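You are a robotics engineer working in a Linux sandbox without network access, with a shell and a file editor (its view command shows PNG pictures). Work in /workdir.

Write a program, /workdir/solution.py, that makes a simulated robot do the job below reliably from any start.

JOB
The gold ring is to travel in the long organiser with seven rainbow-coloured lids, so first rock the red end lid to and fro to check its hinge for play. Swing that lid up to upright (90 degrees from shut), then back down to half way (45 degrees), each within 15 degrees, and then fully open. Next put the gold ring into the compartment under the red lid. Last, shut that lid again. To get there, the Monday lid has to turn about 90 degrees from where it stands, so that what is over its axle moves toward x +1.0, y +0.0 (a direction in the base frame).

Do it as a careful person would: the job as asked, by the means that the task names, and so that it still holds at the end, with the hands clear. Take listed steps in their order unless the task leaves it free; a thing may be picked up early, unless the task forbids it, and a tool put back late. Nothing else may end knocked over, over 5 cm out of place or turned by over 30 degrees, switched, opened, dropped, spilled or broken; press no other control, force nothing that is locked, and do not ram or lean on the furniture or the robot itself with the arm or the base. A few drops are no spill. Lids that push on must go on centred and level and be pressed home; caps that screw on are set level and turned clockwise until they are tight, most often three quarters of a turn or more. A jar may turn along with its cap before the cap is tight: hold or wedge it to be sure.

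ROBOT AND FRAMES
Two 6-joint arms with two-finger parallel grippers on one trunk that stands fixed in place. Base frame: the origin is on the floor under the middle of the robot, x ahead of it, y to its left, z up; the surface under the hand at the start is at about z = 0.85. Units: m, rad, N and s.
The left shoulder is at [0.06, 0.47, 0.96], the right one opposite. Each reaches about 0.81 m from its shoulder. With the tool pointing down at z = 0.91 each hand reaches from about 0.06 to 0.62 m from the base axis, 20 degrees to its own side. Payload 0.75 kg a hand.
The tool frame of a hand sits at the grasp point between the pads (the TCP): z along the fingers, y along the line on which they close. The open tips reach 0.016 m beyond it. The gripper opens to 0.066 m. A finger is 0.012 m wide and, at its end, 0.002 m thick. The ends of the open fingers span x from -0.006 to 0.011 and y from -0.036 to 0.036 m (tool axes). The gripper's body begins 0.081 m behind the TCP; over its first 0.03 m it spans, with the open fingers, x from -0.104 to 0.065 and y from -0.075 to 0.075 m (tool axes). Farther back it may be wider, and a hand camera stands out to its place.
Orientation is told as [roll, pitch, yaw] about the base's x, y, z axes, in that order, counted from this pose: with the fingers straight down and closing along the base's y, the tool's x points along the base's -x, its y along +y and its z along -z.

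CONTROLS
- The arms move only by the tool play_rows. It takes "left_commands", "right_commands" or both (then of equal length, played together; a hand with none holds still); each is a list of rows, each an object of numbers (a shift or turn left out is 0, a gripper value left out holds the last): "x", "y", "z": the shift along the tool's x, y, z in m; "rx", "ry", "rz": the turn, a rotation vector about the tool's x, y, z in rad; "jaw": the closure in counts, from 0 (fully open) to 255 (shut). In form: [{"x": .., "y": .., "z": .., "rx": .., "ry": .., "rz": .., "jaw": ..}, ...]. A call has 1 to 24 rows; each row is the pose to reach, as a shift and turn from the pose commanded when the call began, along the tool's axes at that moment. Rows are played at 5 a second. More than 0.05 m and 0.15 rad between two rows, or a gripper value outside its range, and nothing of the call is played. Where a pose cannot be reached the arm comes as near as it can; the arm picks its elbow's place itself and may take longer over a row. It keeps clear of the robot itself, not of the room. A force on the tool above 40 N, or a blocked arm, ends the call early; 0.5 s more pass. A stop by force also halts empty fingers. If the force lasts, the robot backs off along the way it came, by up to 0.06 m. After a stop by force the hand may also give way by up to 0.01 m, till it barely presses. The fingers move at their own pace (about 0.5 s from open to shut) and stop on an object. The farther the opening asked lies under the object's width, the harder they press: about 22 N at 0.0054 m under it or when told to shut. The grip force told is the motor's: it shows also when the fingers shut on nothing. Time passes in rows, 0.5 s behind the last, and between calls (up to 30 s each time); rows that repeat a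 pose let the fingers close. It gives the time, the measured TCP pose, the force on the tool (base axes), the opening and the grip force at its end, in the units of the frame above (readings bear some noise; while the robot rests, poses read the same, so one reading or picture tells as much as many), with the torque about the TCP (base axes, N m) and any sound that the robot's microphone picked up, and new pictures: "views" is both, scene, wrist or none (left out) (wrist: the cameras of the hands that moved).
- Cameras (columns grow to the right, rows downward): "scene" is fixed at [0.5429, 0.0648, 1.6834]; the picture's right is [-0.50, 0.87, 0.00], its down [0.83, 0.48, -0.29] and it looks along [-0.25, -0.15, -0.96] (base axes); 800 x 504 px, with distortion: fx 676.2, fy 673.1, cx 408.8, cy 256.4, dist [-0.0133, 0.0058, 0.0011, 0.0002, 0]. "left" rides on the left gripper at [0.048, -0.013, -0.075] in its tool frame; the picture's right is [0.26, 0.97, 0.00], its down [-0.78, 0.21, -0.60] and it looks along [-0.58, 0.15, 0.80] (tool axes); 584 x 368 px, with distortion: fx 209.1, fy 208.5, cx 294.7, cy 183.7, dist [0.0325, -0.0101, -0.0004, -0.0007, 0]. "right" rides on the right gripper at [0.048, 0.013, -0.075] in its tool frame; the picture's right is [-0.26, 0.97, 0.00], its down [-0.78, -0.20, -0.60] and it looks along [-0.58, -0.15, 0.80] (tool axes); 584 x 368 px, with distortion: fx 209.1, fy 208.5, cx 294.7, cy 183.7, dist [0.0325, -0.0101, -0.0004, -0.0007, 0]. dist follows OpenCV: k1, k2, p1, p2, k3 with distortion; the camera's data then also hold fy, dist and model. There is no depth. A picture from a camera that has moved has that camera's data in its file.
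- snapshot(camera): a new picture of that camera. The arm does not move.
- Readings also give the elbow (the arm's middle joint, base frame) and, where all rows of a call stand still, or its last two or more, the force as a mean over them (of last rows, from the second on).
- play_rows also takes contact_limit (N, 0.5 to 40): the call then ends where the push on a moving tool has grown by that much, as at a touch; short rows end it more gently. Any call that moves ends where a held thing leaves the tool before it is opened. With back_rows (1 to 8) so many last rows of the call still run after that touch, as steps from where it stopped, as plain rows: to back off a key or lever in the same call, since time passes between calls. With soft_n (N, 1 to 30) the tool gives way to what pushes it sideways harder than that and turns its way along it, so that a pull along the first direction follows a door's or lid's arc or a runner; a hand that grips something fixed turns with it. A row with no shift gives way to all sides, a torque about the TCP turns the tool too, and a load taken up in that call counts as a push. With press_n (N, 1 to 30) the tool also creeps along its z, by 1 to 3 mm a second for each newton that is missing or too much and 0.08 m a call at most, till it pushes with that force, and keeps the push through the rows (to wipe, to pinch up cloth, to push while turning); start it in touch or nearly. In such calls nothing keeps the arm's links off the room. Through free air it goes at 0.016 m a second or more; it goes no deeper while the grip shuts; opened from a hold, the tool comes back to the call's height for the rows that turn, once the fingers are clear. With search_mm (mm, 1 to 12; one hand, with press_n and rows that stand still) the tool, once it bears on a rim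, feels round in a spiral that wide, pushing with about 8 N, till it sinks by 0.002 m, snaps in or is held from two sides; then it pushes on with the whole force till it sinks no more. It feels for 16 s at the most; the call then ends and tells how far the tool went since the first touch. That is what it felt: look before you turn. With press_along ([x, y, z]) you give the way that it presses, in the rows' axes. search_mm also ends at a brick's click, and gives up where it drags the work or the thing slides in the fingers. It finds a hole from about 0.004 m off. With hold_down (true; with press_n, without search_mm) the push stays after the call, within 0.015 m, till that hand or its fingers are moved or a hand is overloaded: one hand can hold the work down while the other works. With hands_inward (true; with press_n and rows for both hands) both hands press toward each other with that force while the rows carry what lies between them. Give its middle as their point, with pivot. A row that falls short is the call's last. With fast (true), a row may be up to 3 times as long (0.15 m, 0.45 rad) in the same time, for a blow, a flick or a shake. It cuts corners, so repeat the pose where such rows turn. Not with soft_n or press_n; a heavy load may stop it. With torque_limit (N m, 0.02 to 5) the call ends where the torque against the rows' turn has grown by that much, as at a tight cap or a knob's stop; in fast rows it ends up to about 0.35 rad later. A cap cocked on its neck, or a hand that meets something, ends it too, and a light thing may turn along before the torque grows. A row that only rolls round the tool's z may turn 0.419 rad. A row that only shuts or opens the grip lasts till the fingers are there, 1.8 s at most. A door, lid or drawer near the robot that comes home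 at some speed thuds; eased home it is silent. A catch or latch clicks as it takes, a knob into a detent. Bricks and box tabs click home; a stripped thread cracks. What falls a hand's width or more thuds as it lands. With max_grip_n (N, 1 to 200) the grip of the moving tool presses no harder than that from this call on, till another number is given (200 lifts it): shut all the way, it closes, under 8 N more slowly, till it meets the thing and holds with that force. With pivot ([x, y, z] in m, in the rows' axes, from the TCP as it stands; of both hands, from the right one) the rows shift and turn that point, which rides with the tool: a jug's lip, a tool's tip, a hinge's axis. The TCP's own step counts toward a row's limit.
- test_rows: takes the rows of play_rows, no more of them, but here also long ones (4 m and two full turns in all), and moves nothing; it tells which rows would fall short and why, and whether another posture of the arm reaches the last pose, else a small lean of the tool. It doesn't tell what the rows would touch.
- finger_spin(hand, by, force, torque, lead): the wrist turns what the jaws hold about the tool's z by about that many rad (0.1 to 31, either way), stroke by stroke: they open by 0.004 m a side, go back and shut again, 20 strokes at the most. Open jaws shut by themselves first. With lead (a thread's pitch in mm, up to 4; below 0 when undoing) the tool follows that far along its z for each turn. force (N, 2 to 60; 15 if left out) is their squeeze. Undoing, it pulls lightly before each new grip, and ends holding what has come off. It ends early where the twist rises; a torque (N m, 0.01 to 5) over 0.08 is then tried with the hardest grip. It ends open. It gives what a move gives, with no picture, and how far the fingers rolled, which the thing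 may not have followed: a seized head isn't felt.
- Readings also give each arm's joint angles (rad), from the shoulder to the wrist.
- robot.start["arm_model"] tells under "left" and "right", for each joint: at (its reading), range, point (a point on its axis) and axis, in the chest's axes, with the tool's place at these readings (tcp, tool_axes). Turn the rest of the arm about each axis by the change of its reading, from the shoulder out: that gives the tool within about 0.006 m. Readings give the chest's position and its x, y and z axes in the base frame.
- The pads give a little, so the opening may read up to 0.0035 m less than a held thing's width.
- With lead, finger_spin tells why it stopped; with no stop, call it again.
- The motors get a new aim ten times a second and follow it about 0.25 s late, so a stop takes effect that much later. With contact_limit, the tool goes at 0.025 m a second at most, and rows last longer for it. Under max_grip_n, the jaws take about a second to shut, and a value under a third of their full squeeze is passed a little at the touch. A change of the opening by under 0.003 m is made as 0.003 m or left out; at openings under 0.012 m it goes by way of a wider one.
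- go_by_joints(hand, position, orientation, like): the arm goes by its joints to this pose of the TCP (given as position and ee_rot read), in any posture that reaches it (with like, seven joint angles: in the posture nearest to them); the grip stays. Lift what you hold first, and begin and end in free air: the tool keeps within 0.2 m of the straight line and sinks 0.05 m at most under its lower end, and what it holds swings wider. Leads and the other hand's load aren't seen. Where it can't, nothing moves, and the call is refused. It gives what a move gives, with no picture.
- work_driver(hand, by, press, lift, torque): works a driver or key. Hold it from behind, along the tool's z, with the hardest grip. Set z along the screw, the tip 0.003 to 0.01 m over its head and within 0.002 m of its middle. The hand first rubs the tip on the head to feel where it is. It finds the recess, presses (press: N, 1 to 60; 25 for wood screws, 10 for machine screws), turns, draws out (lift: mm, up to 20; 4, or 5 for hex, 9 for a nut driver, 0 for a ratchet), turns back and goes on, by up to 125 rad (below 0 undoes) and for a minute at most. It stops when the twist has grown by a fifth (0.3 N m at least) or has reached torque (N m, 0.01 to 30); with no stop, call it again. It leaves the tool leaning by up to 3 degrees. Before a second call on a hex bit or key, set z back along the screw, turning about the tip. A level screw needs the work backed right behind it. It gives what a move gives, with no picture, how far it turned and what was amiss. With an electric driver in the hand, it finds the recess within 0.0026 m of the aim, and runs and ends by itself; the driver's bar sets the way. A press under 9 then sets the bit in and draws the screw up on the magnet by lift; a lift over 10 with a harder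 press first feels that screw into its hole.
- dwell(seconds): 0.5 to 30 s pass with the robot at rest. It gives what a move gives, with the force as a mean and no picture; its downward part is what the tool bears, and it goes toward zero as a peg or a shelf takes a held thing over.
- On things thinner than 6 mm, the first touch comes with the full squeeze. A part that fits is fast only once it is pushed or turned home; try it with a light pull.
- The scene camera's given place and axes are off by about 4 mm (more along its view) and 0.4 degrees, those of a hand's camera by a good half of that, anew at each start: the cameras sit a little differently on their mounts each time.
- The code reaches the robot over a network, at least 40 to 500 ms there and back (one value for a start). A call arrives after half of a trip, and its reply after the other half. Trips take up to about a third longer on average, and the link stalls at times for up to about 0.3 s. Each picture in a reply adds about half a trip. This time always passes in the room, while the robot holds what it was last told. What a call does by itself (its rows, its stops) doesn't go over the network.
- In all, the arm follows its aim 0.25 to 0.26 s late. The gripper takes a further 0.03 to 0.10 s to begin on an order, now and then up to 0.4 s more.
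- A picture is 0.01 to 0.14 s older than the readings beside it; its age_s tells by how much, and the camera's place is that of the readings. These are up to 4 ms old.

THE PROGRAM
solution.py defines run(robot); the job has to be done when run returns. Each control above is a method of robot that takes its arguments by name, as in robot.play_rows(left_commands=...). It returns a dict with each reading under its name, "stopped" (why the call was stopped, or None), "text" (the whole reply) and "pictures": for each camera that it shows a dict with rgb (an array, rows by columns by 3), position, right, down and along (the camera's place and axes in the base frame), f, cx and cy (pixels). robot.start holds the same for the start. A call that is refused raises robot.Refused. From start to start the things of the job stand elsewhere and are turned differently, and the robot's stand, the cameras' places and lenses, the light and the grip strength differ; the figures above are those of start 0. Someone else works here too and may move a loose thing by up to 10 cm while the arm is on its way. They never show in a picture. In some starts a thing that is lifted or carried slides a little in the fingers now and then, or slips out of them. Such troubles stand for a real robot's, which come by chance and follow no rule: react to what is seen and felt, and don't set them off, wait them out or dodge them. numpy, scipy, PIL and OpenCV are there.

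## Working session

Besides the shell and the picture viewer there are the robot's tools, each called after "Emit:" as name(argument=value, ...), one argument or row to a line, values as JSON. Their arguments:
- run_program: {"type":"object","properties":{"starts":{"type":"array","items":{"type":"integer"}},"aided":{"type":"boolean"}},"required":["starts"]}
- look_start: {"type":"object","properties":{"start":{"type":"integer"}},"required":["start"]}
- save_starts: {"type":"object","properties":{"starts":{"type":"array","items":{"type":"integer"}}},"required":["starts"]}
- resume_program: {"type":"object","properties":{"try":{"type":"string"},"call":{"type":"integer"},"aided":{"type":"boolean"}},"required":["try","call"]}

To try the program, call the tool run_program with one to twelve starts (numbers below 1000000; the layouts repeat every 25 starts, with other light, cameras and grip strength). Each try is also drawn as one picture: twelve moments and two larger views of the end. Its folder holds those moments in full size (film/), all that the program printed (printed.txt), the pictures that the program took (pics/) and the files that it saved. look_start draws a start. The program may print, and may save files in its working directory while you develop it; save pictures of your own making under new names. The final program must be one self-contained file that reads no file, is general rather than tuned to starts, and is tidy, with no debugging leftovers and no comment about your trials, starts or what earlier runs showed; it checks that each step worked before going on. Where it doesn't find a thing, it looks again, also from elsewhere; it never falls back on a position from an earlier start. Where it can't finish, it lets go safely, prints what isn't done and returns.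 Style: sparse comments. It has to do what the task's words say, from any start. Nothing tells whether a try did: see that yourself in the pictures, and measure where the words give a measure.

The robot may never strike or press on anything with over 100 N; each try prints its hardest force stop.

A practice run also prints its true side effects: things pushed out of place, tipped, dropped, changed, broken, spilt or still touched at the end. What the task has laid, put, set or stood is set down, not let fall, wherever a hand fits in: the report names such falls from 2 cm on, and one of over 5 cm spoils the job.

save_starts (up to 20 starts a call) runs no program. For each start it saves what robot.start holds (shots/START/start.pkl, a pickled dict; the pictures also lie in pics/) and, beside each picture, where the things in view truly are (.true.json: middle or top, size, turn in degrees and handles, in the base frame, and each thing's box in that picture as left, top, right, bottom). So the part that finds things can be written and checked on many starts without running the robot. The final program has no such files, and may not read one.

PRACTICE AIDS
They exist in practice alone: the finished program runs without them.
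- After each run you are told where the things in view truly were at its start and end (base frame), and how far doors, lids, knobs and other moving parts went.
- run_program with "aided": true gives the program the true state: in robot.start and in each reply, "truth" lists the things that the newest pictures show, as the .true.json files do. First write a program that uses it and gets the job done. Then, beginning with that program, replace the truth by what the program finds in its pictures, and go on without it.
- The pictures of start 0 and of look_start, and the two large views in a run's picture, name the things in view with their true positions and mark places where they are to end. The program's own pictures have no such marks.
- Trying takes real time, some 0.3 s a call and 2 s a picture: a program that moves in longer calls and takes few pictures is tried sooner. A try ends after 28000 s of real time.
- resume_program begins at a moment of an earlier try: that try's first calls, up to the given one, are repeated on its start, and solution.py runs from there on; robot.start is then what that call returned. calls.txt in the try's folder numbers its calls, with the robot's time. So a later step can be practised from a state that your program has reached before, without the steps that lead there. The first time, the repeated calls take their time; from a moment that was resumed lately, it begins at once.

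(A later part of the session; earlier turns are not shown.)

View /workdir/pics/m0.png

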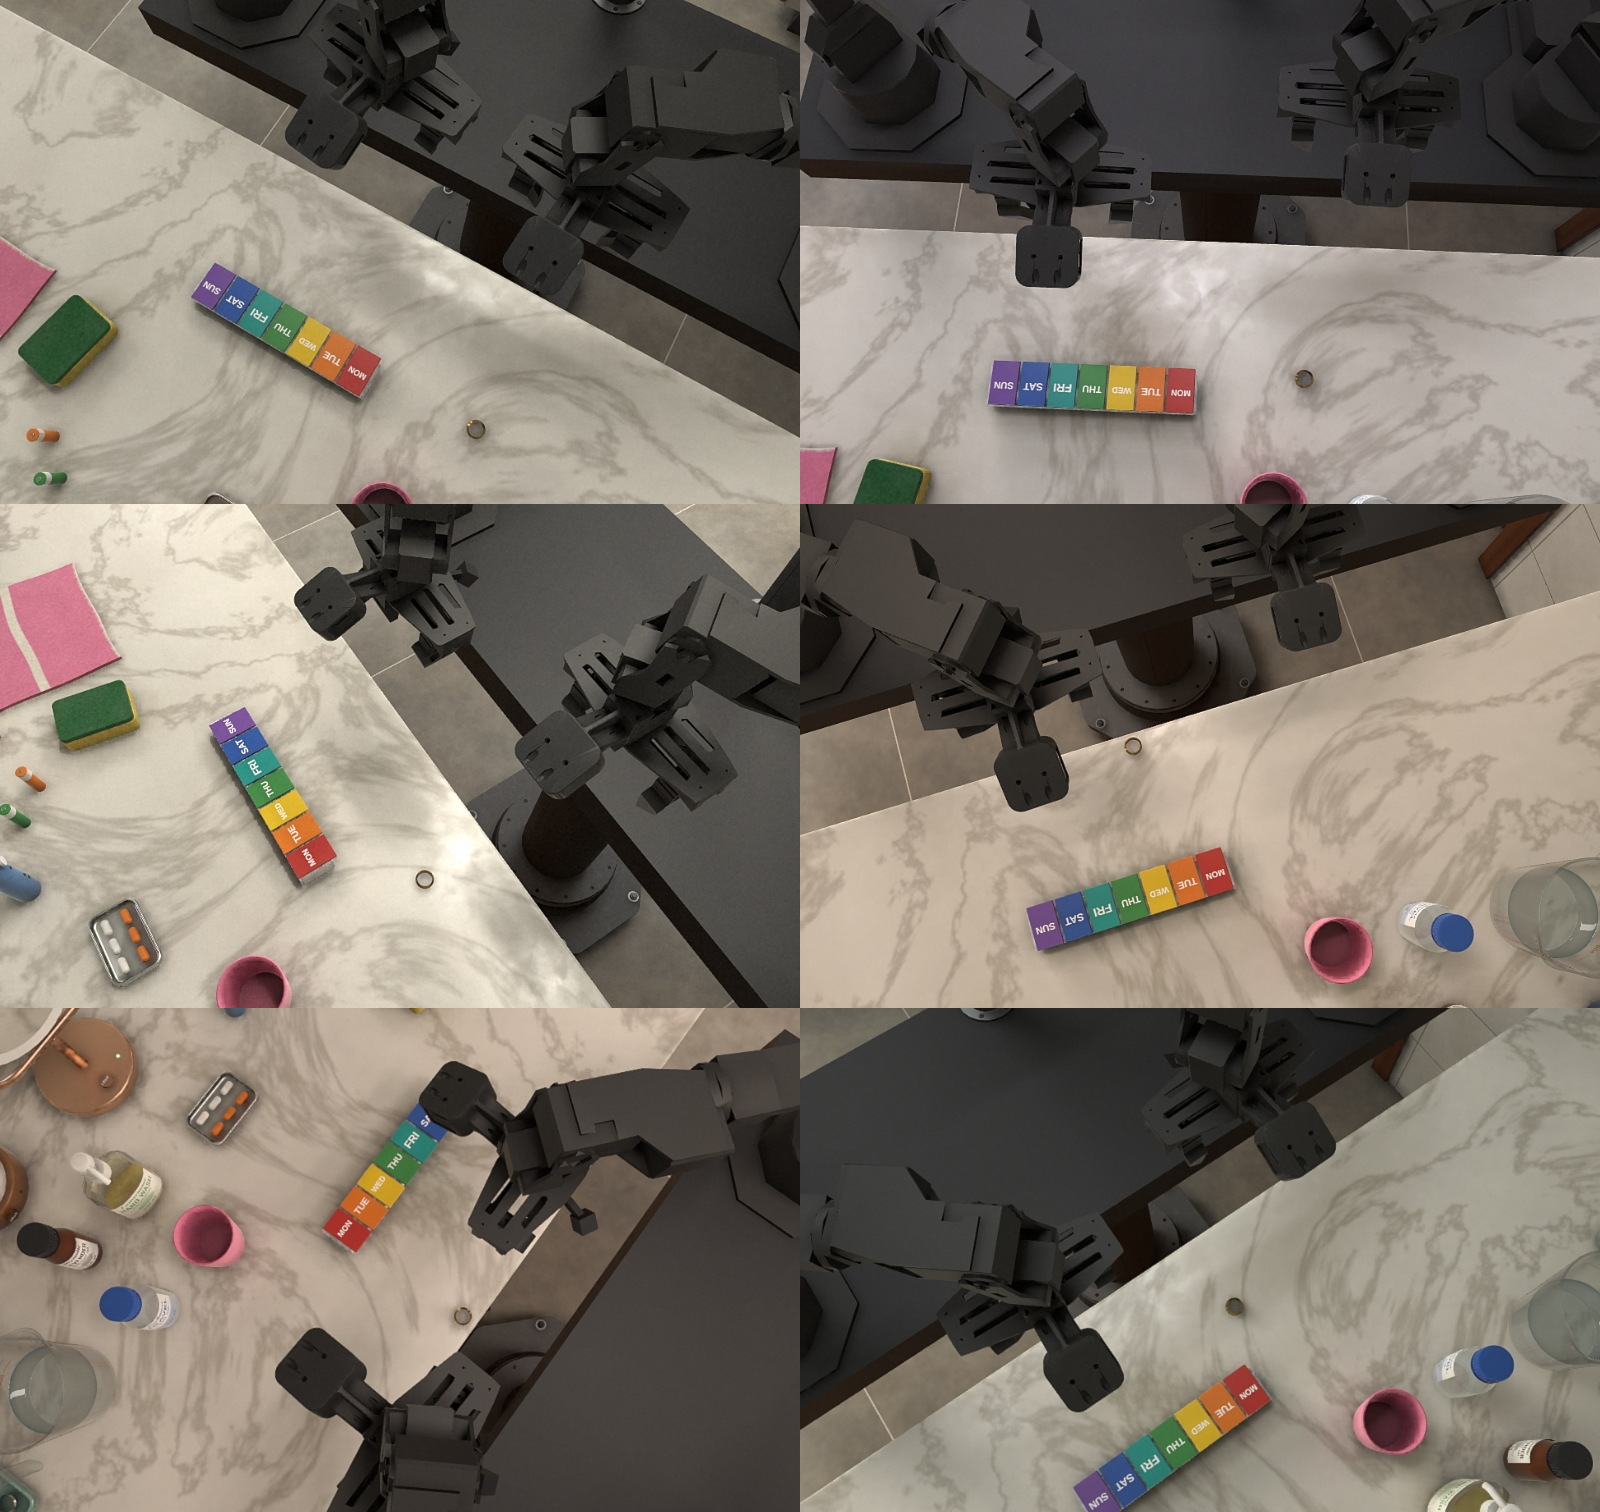

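View /workdir/pics/m18.png

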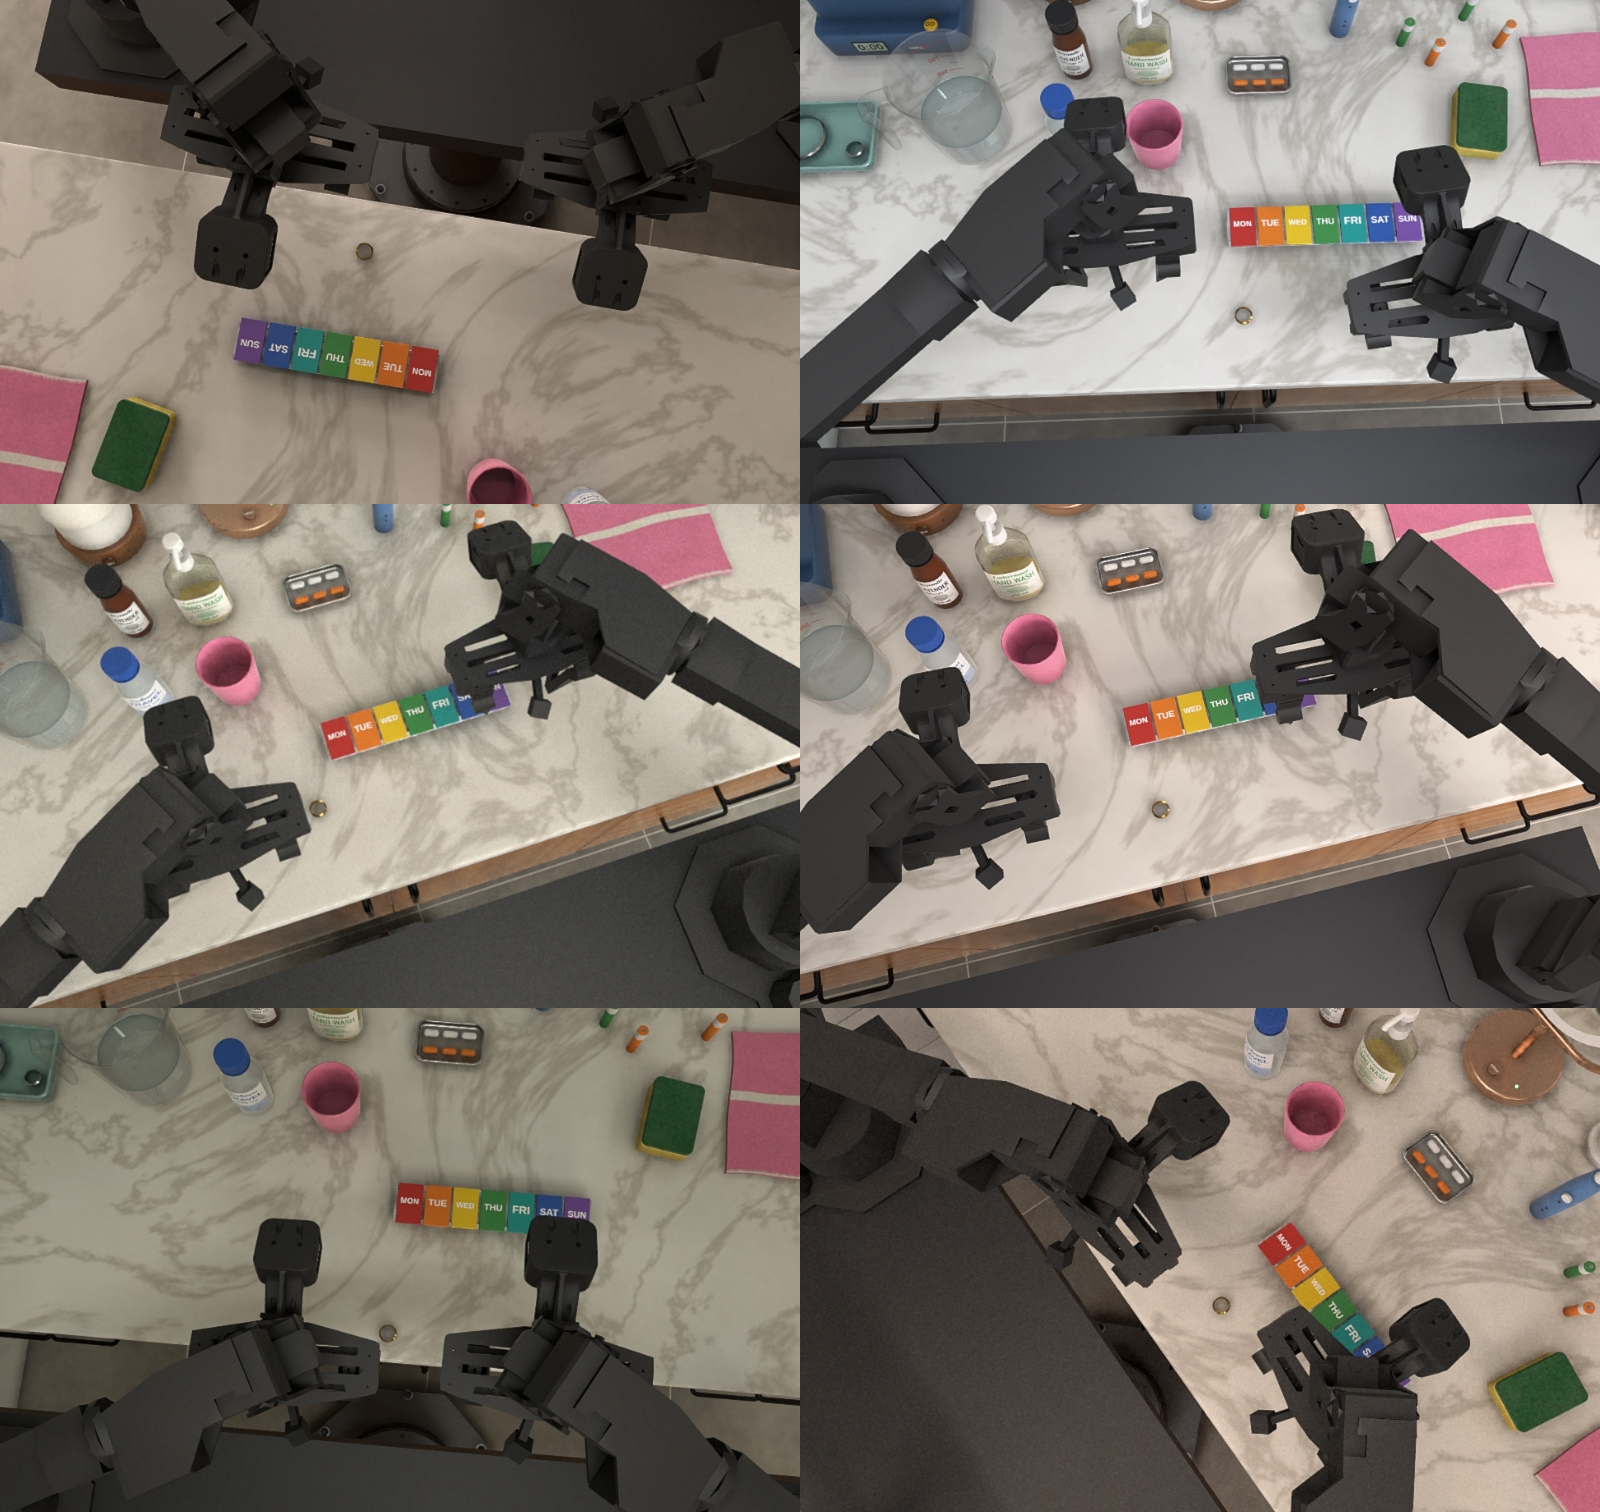

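```bash
cd /workdir; python3 -c "
from PIL import Image
import json
W=Image.new('RGB',(1600,1200))
for i,s in enumerate([0,2,4,11,19,20,21,35,29,8,6,23]):
    t={x['name']:x for x in json.load(open(f'shots/{s}/pics/000_scene.true.json'))['things']}
    b=t['Monday lid']['box']; cx=(b[0]+b[2])//2; cy=(b[1]+b[3])//2
    W.paste(Image.open(f'shots/{s}/pics/000_scene.png').crop((cx-50,cy-50,cx+50,cy+50)).resize((400,400),Image.LANCZOS),((i%4)*400,(i//4)*400))
W.save('pics/z.png')
"
```

```text
(no output)
```

View /workdir/pics/z.png

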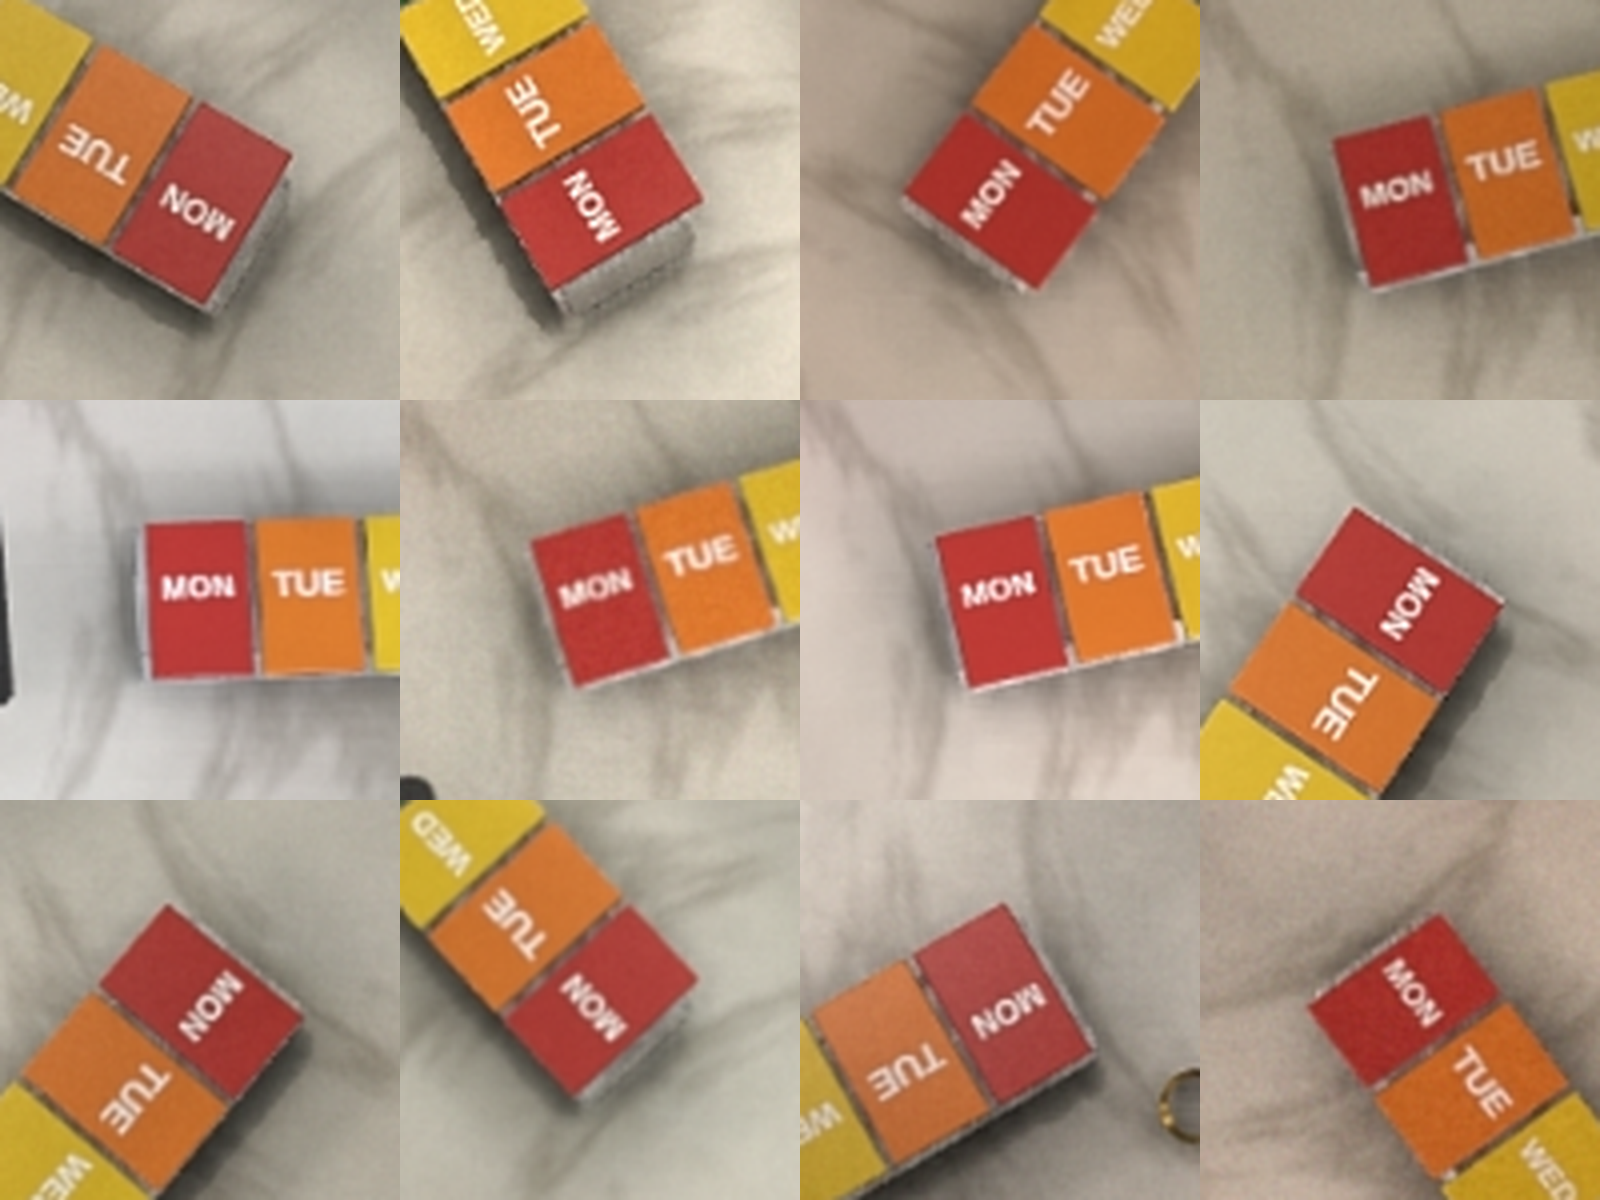

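```bash
mkdir -p /workdir/dev; cd /workdir; cat > dev/base.py <<'EOF'
import numpy as np, cv2, pickle, time
from scipy.spatial.transform import Rotation as Rot
np.set_printoptions(precision=4, suppress=True, linewidth=160)
R0 = np.diag([-1.0, 1.0, -1.0])
def rpy(r,p,y): return Rot.from_euler('xyz',[r,p,y]).as_matrix() @ R0
def rad(d): return np.radians(d)
class Rig:
    def __init__(s, robot):
        s.r = robot; s.last = robot.start; s.log=[]
        s.cmd = {h: s.pose(h) for h in ('left','right')}
    def pose(s,h):
        return np.array(s.last[h+'_position']), rpy(*s.last[h+'_ee_rot'])
    def rows(s,h,p,R,step=0.04,turn=0.13,jaw=None,n=None):
        p0,Rc = s.cmd[h]
        d = Rc.T@(np.array(p)-p0); w = Rot.from_matrix(Rc.T@R).as_rotvec()
        n = n or max(1,int(np.ceil(max(np.linalg.norm(d)/step,np.linalg.norm(w)/turn))))
        out=[]
        for i in range(1,n+1):
            row=dict(zip(('x','y','z','rx','ry','rz'),map(float,np.r_[d,w]*i/n)))
            if jaw is not None: row['jaw']=jaw
            out.append(row)
        return out
    def go(s,h,p,R=None,step=0.04,turn=0.13,jaw=None,show=True,**kw):
        if R is None: R=s.cmd[h][1]
        rows=s.rows(h,p,R,step,turn,jaw)
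        s.last=s.r.play_rows(**{h+'_commands':rows},**kw)
        s.cmd[h]=(np.array(p,float),R)
        pm,Rm=s.pose(h)
        if s.last['stopped']:
            print('STOP',s.last['stopped']); s.cmd[h]=(pm,Rm)
        if show: print(h,'t',s.last['time_s'],'aim',np.array(p),'at',pm,'err mm',np.round((pm-p)*1e3,1),'rot err',np.round(np.degrees(Rot.from_matrix(Rm@R.T).as_rotvec()),1),'F',s.last[h+'_force'],'w',s.last[h+'_grip_width'])
        return s.last
    def snap(s,c):
        r=s.r.snapshot(camera=c); s.snapped=r
        return r
def truth(r,name):
    t=r.get('truth')
    if t is None: return None
    if isinstance(t,dict): t=t.get('things',t)
    for x in t:
        if x['name']==name: return x
EOF
cat > dev/e1.py <<'EOF'
def run(robot):
    g=Rig(robot)
    print(type(robot.start['truth']), str(robot.start['truth'])[:300])
    print([m for m in dir(robot) if not m.startswith('_')])
    lid=truth(robot.start,'Monday lid'); H=np.array(lid['handles'][0])
    g.go('left',[0.30,0.22,1.05],rpy(0,0,0))
    print(g.last['text']); print(g.last.keys())
    g.go('right',H+[-0.06,0,0.08],rpy(0,-rad(20),0),views='both')
    print(g.last['text'])
    g.go('right',H+[-0.03,0,0.03],rpy(0,-rad(35),0),jaw=255,views='both')
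    g.go('left',H+[-0.02,0.16,0.06],rpy(0,0,-rad(90))@Rot.from_euler('y',-rad(25)).as_matrix(),views='both')
    print(g.last['text'])
    r=g.snap('right'); print(r['text']); print(r.keys())
    g.go('right',H+[-0.02,0,0.0],rpy(0,-rad(35),0),jaw=255,views='both')
    g.snap('left')
EOF
cat dev/base.py dev/e1.py > solution.py
```

```text
(no output)
```

Emit:
run_program(
  starts=[0],
  aided=true,
)

```text
start 0: the program ran to its end; ended at 12 s after 7 calls; force stops 0; side effects: none; picture: runs/004_start0/film.png
truly, at the start (base frame, m): Monday lid middle [0.477, -0.036, 0.876], turned to -0.0 degrees (shut 0.0, open 120.0); gold ring middle [0.465, 0.117, 0.853], turned 36.0 degrees; Monday compartment top [0.48, -0.036, 0.853], turned -90.0 degrees; Wednesday lid middle [0.477, -0.105, 0.876], turned to -0.0 degrees (shut 0.0, open 120.0); Tuesday lid middle [0.477, -0.071, 0.876], turned to -0.0 degrees (shut 0.0, open 120.0); Thursday lid middle [0.477, -0.14, 0.876], turned to -0.0 degrees (shut 0.0, open 120.0); Friday lid middle [0.477, -0.175, 0.876], turned to -0.0 degrees (shut 0.0, open 120.0); weekly pill organiser middle [0.48, -0.14, 0.862], turned -90.0 degrees; Saturday lid middle [0.477, -0.209, 0.876], turned to -0.0 degrees (shut 0.0, open 120.0); Sunday lid middle [0.477, -0.244, 0.876], turned to -0.0 degrees (shut 0.0, open 120.0); travel bottle cap middle [0.61, 0.18, 0.968], turned -80.0 degrees; mixing cup middle [0.6, 0.07, 0.885], turned -90.0 degrees; travel bottle middle [0.61, 0.18, 0.911], turned -80.0 degrees; hand wash bottle pump middle [0.715, 0.08, 1.009], slid to -0.0 (shut 0.0, open 0.012)
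truly, at the end (base frame, m): Monday lid middle [0.477, -0.036, 0.876], turned to -0.0 degrees (shut 0.0, open 120.0); gold ring middle [0.465, 0.117, 0.853], turned 36.0 degrees; Monday compartment top [0.48, -0.036, 0.853], turned -90.0 degrees; Tuesday lid middle [0.477, -0.071, 0.876], turned to -0.0 degrees (shut 0.0, open 120.0); Wednesday lid middle [0.477, -0.105, 0.876], turned to -0.0 degrees (shut 0.0, open 120.0); Thursday lid middle [0.477, -0.14, 0.876], turned to -0.0 degrees (shut 0.0, open 120.0); weekly pill organiser middle [0.48, -0.14, 0.862], turned -90.0 degrees; Friday lid middle [0.477, -0.175, 0.876], turned to -0.0 degrees (shut 0.0, open 120.0); Saturday lid middle [0.477, -0.209, 0.876], turned to -0.0 degrees (shut 0.0, open 120.0); mixing cup middle [0.6, 0.07, 0.885], turned -90.0 degrees; travel bottle middle [0.61, 0.18, 0.911], turned -80.0 degrees; Sunday lid middle [0.477, -0.244, 0.876], turned to -0.0 degrees (shut 0.0, open 120.0); vitamin caplet middle [0.693, -0.095, 0.857], turned -90.0 degrees; tablet dish middle [0.705, -0.07, 0.855], turned -90.0 degrees; hand wash bottle middle [0.72, 0.08, 0.917], turned -90.0 degrees; lavender oil bottle cap middle [0.73, 0.18, 0.963], turned -90.0 degrees
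truly, parts that move: Monday lid turns from 0 (shut) to 120 (open) degrees: -0 at the start, -0 to -0 on the way, -0 at the end; Wednesday lid turns from 0 (shut) to 120 (open) degrees: -0 at the start, -0 to -0 on the way, -0 at the end; Tuesday lid turns from 0 (shut) to 120 (open) degrees: -0 at the start, -0 to -0 on the way, -0 at the end; Thursday lid turns from 0 (shut) to 120 (open) degrees: -0 at the start, -0 to -0 on the way, -0 at the end; Friday lid turns from 0 (shut) to 120 (open) degrees: -0 at the start, -0 to -0 on the way, -0 at the end; Saturday lid turns from 0 (shut) to 120 (open) degrees: -0 at the start, -0 to -0 on the way, -0 at the end; Sunday lid turns from 0 (shut) to 120 (open) degrees: -0 at the start, -0 to -0 on the way, -0 at the end; hand wash bottle pump slides from 0 (shut) to 12 (open) mm: -0 at the start, -0 to -0 on the way, -0 at the end
'left_grip_width', 'left_finger_force', 'left_joint angles', 'left_elbow', 'right_position', 'right_ee_rot', 'right_force', 'right_torque', 'right_grip_width', 'right_finger_force', 'right_joint angles', 'right_elbow', "left joints allow a turn about the tool's z of", 'chest position', 'chest axes', 'truth', 'pictures'])
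right t 3.5 aim [ 0.393 -0.036  0.956] at [ 0.3868 -0.0398  0.9576] err mm [-6.2 -3.8  1.6] rot err [-0.2  0.6  0.3] F [-10.6, -16.4, -3.0] w 0.066
time_s: 3.5
left_position: [0.3032, 0.2163, 1.0457]
left_ee_rot: [0.005, 0.012, 0.004]
left_force: [11.2, -11.3, 5.1]
left_torque: [0.17, 0.25, 0.04]
left_grip_width: 0.066
left_finger_force: 0.1
left_joint angles: [0.803, -0.017, 0.0, 1.641, 0.007, 1.531, 0.805]
left_elbow: [0.098, 0.431, 1.2609]
right_position: [0.3868, -0.0398, 0.9576]
right_ee_rot: [-0.003, -0.338, 0.007]
right_force: [-10.6, -16.4, -3.0]
right_torque: [-0.35, 0.26, -0.09]
right_grip_width: 0.066
right_finger_force: 0.0
right_joint angles: [1.028, 0.543, 0.0, 1.162, -0.304, 1.272, 1.087]
right_elbow: [0.1659, -0.2938, 1.1861]
right joints allow a turn about the tool's z of: [1.92, -4.014]
chest position: [0.0001, -0.0001, 0.96]
chest axes: [[1.0, 0.0, 0.0], [0.0, 1.0, 0.0], [0.0, 0.0, 1.0]]
right t 5.6 aim [ 0.423 -0.036  0.906] at [ 0.4229 -0.0366  0.9098] err mm [-0.1 -0.6  3.8] rot err [ 0.7  0.2 -0.3] F [1.8, 3.7, 5.3] w 0.0
left t 9.2 aim [0.433 0.124 0.936] at [0.4311 0.1262 0.9393] err mm [-1.9  2.2  3.3] rot err [-0.3  0.1  0.1] F [-13.8, 9.0, -2.0] w 0.066
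time_s: 9.2
left_position: [0.4311, 0.1262, 0.9393]
left_ee_rot: [-0.002, -0.441, -1.569]
left_force: [-13.8, 9.0, -2.0]
left_torque: [-0.07, -0.42, 0.11]
left_grip_width: 0.066
left_finger_force: 0.1
left_joint angles: [0.609, 0.386, 0.0, 1.51, 0.424, 1.025, -1.143]
left_elbow: [0.1981, 0.3739, 1.2149]
right_position: [0.4223, -0.0367, 0.9087]
right_ee_rot: [0.012, -0.607, -0.01]
right_force: [0.8, 1.5, 4.8]
right_torque: [-0.24, 0.19, -0.23]
right_grip_width: 0.0
right_finger_force: 15.5
right_joint angles: [1.049, 0.592, 0.0, 1.33, -0.63, 0.984, 1.349]
right_elbow: [0.168, -0.282, 1.1762]
left joints allow a turn about the tool's z of: [1.92, -4.189]
chest position: [0.0001, -0.0001, 0.96]
chest axes: [[1.0, 0.0, 0.0], [0.0, 1.0, 0.0], [0.0, 0.0, 1.0]]
taken
dict_keys(['stopped', 'text', 'taken', 'truth', 'pictures'])
right t 10.9 aim [ 0.433 -0.036  0.876] at [ 0.43   -0.0354  0.8774] err mm [-3.   0.6  1.4] rot err [ 0.1  0.2 -0.1] F [-6.5, -8.9, 3.0] w 0.0
```

```bash
cd /workdir; ls runs/004_start0 runs/004_start0/pics runs/004_start0/film; cat runs/004_start0/calls.txt | cut -c1-200; head -c 1500 runs/004_start0/printed.txt
cat > dev/mont.py <<'EOF'
import sys
from PIL import Image
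def mont(files,out,cols=2,scale=1.0,crop=None):
    ims=[Image.open(f).convert('RGB') for f in files]
    if crop: ims=[i.crop(crop) for i in ims]
    ims=[i.resize((int(i.width*scale),int(i.height*scale)),Image.LANCZOS) for i in ims]
    w=max(i.width for i in ims);h=max(i.height for i in ims)
    W=Image.new('RGB',(w*cols,h*((len(ims)+cols-1)//cols)))
    for k,i in enumerate(ims): W.paste(i,((k%cols)*w,(k//cols)*h))
    W.save(out)
if __name__=='__main__':
    a=sys.argv[1:]; crop=None
    if a[0].startswith('c='): crop=tuple(map(int,a.pop(0)[2:].split(',')))
    mont(a[2:],'/workdir/pics/v.png',int(a[0]),float(a[1]),crop)
EOF
```

```text
runs/004_start0:
calls.txt
film
film.png
pics
printed.txt
solution.py

runs/004_start0/film:
00_0s.png
01_0s.png
02_3s.png
03_3s.png
04_6s.png
05_6s.png
06_9s.png
07_9s.png
08_11s.png
09_11s.png
10_12s.png
11_12s.png

runs/004_start0/pics:
000_left.json
000_left.png
000_right.json
000_right.png
000_scene.json
000_scene.png
002_right.json
002_right.png
002_scene.json
002_scene.png
003_right.json
003_right.png
003_scene.json
003_scene.png
004_left.json
004_left.png
004_scene.json
004_scene.png
005_right.json
005_right.png
006_right.json
006_right.png
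006_scene.json
006_scene.png
007_left.json
007_left.png
1 1.5 s play_rows
2 3.5 s play_rows
3 5.6 s play_rows
4 9.2 s play_rows
5 9.8 s snapshot
6 10.9 s play_rows
7 11.4 s snapshot
<class 'list'> [{'name': 'Monday lid', 'centre': [0.477, -0.036, 0.876], 'handles': [[0.453, -0.036, 0.876]], 'moves': 'turns', 'axis': [0.0, 1.0, 0.0], 'pivot': [0.503, -0.036, 0.874], 'now': -0.0, 'shut_open': [0.0, 120.0]}, {'name': 'gold ring', 'centre': [0.465, 0.117, 0.853], 'size': [0.022, 0.021, 0.006], 'y
['Refused', 'start']
left t 1.5 aim [0.3  0.22 1.05] at [0.3038 0.215  1.0463] err mm [ 3.8 -5.  -3.7] rot err [0.2 0.7 0.1] F [11.6, -12.2, 5.6] w 0.066
time_s: 1.5
left_position: [0.3038, 0.215, 1.0463]
left_ee_rot: [0.004, 0.012, 0.002]
left_force: [11.6, -12.2, 5.6]
left_torque: [0.34, 0.22, 0.05]
left_grip_width: 0.066
left_finger_force: 0.1
left_joint angles: [0.805, -0.014, 0.0, 1.634, 0.007, 1.534, 0.806]
left_elbow: [0.098, 0.43, 1.2611]
right_position: [0.2723, -0.0996, 1.1051]
right_ee_rot: [-0.009, 0.007, 0.0]
right_force: [-1.5, -1.2, -2.4]
right_torque: [0.09, 0.03, 0.01]
right_grip_width: 0.066
right_finger_force: 0.0
right_joint angles: [1.049, 0.272, 0.0, 1.058, 0.002, 1.824, 1.049]
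right_elbow: [0.1289, -0.35, 1.2329]
left joints allow a turn about the tool's z of: [3.84, -2.269]
chest position: [0.0001, -0.0001, 0.96]
chest axes: [[1.0, 0.0, 0.0], [0.0, 1.0, 0.0], [0.0, 0.0, 1.0]]
dict_keys(['stopped', 'text', 'time_s', 'left_position', 'left_ee_rot', 'left_force', 'left_torque', 'left_grip_width', 'left_finger_force', 'left_joint angles', 'left_elbow', 'right_position', 'right_ee_rot', 'right_force', 'right_torque', 'right_grip_width', 'right_fin
```

View /workdir/runs/004_start0/film.png

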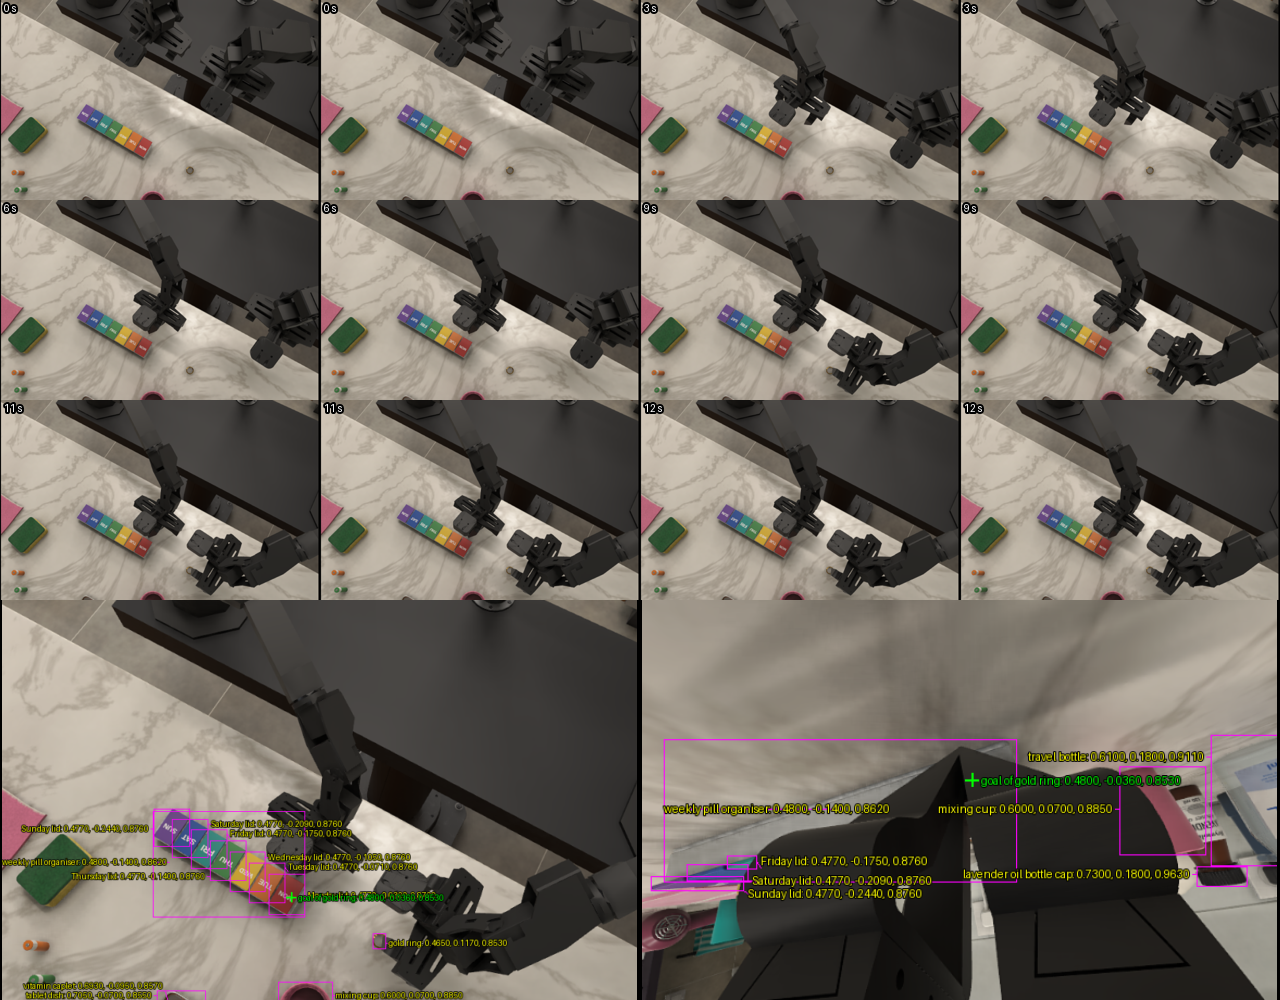

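```bash
cd /workdir; P=runs/004_start0/pics; python3 dev/mont.py 2 1.3 $P/002_right.png $P/003_right.png $P/004_left.png $P/007_left.png
```

```text
(no output)
```

View /workdir/pics/v.png

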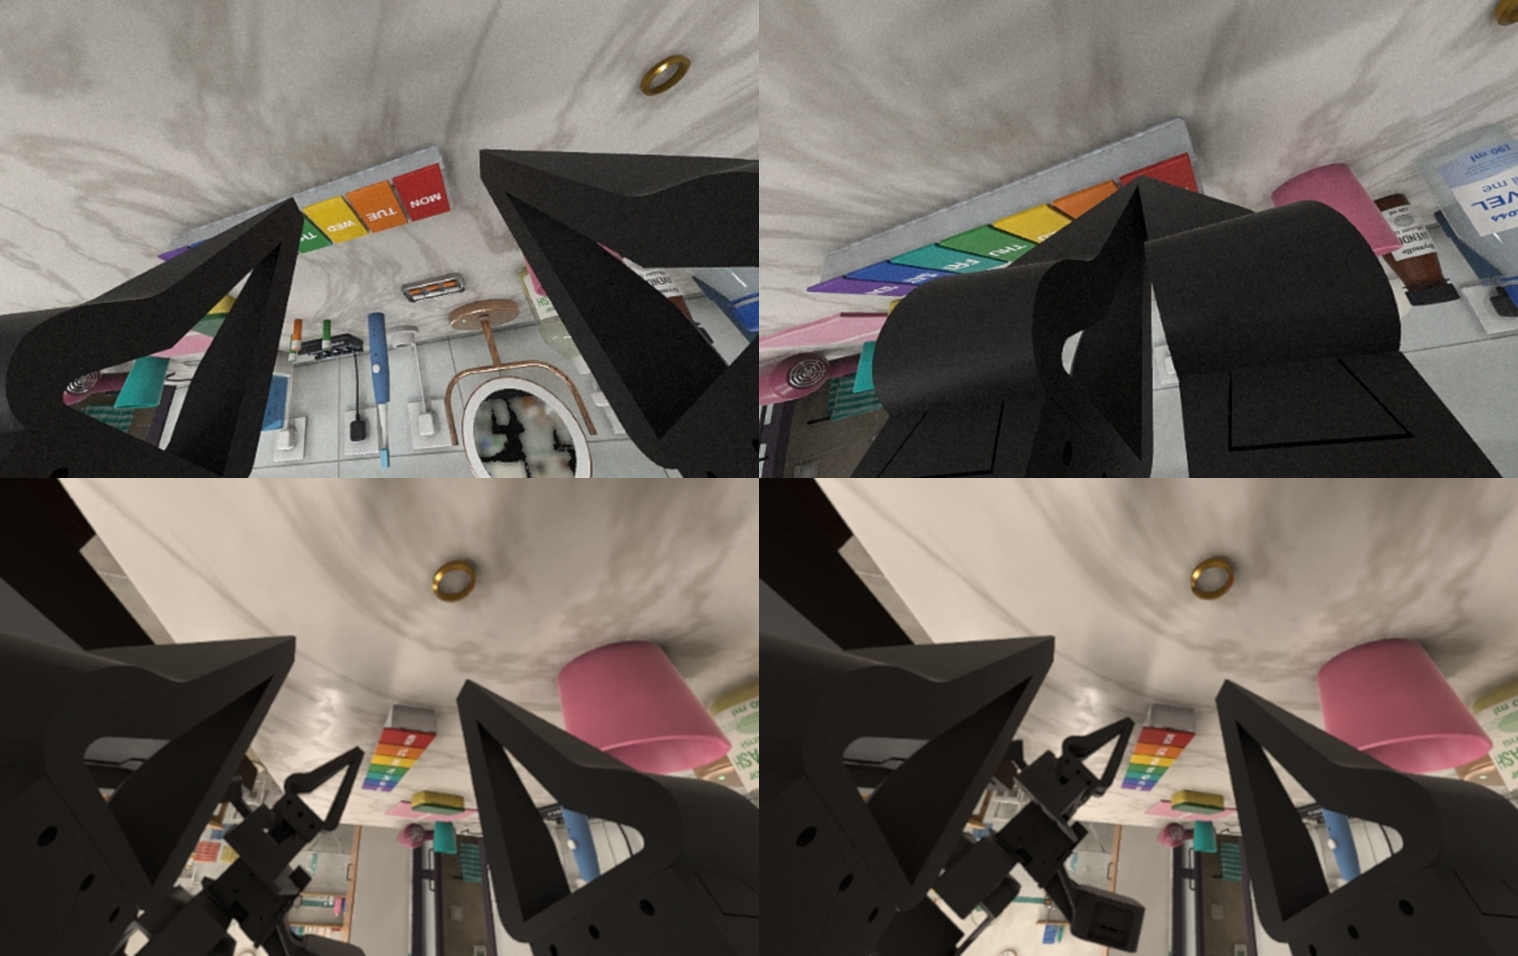

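```bash
cd /workdir; P=runs/004_start0/pics; python3 dev/mont.py c=190,150,360,300 2 4.5 $P/004_left.png $P/007_left.png; python3 - <<'EOF'
import json,numpy as np
for f in ['004_left','007_left','006_right']:
    print(json.load(open(f'/workdir/runs/004_start0/pics/{f}.json')))
EOF
```

```text
{'position': [0.4183, 0.2009, 0.9872], 'right': [0.9666, 0.2311, -0.1108], 'down': [0.2063, -0.4447, 0.8717], 'along': [0.1522, -0.8654, -0.4775], 'f': 209.1, 'cx': 294.7, 'cy': 183.7, 'fy': 208.5, 'dist': [0.0325, -0.0101, -0.0004, -0.0007, 0], 'model': 'radial', 'age_s': 0.035}
{'position': [0.4194, 0.2004, 0.987], 'right': [0.9672, 0.2282, -0.1115], 'down': [0.2053, -0.4433, 0.8726], 'along': [0.1498, -0.8668, -0.4757], 'f': 209.1, 'cx': 294.7, 'cy': 183.7, 'fy': 208.5, 'dist': [0.0325, -0.0101, -0.0004, -0.0007, 0], 'model': 'radial', 'age_s': 0.044}
{'position': [0.3472, -0.0222, 0.9119], 'right': [0.2128, 0.966, 0.1468], 'down': [0.2956, -0.2069, 0.9327], 'along': [0.9313, -0.1551, -0.3296], 'f': 209.1, 'cx': 294.7, 'cy': 183.7, 'fy': 208.5, 'dist': [0.0325, -0.0101, -0.0004, -0.0007, 0], 'model': 'radial', 'age_s': 0.037}
```

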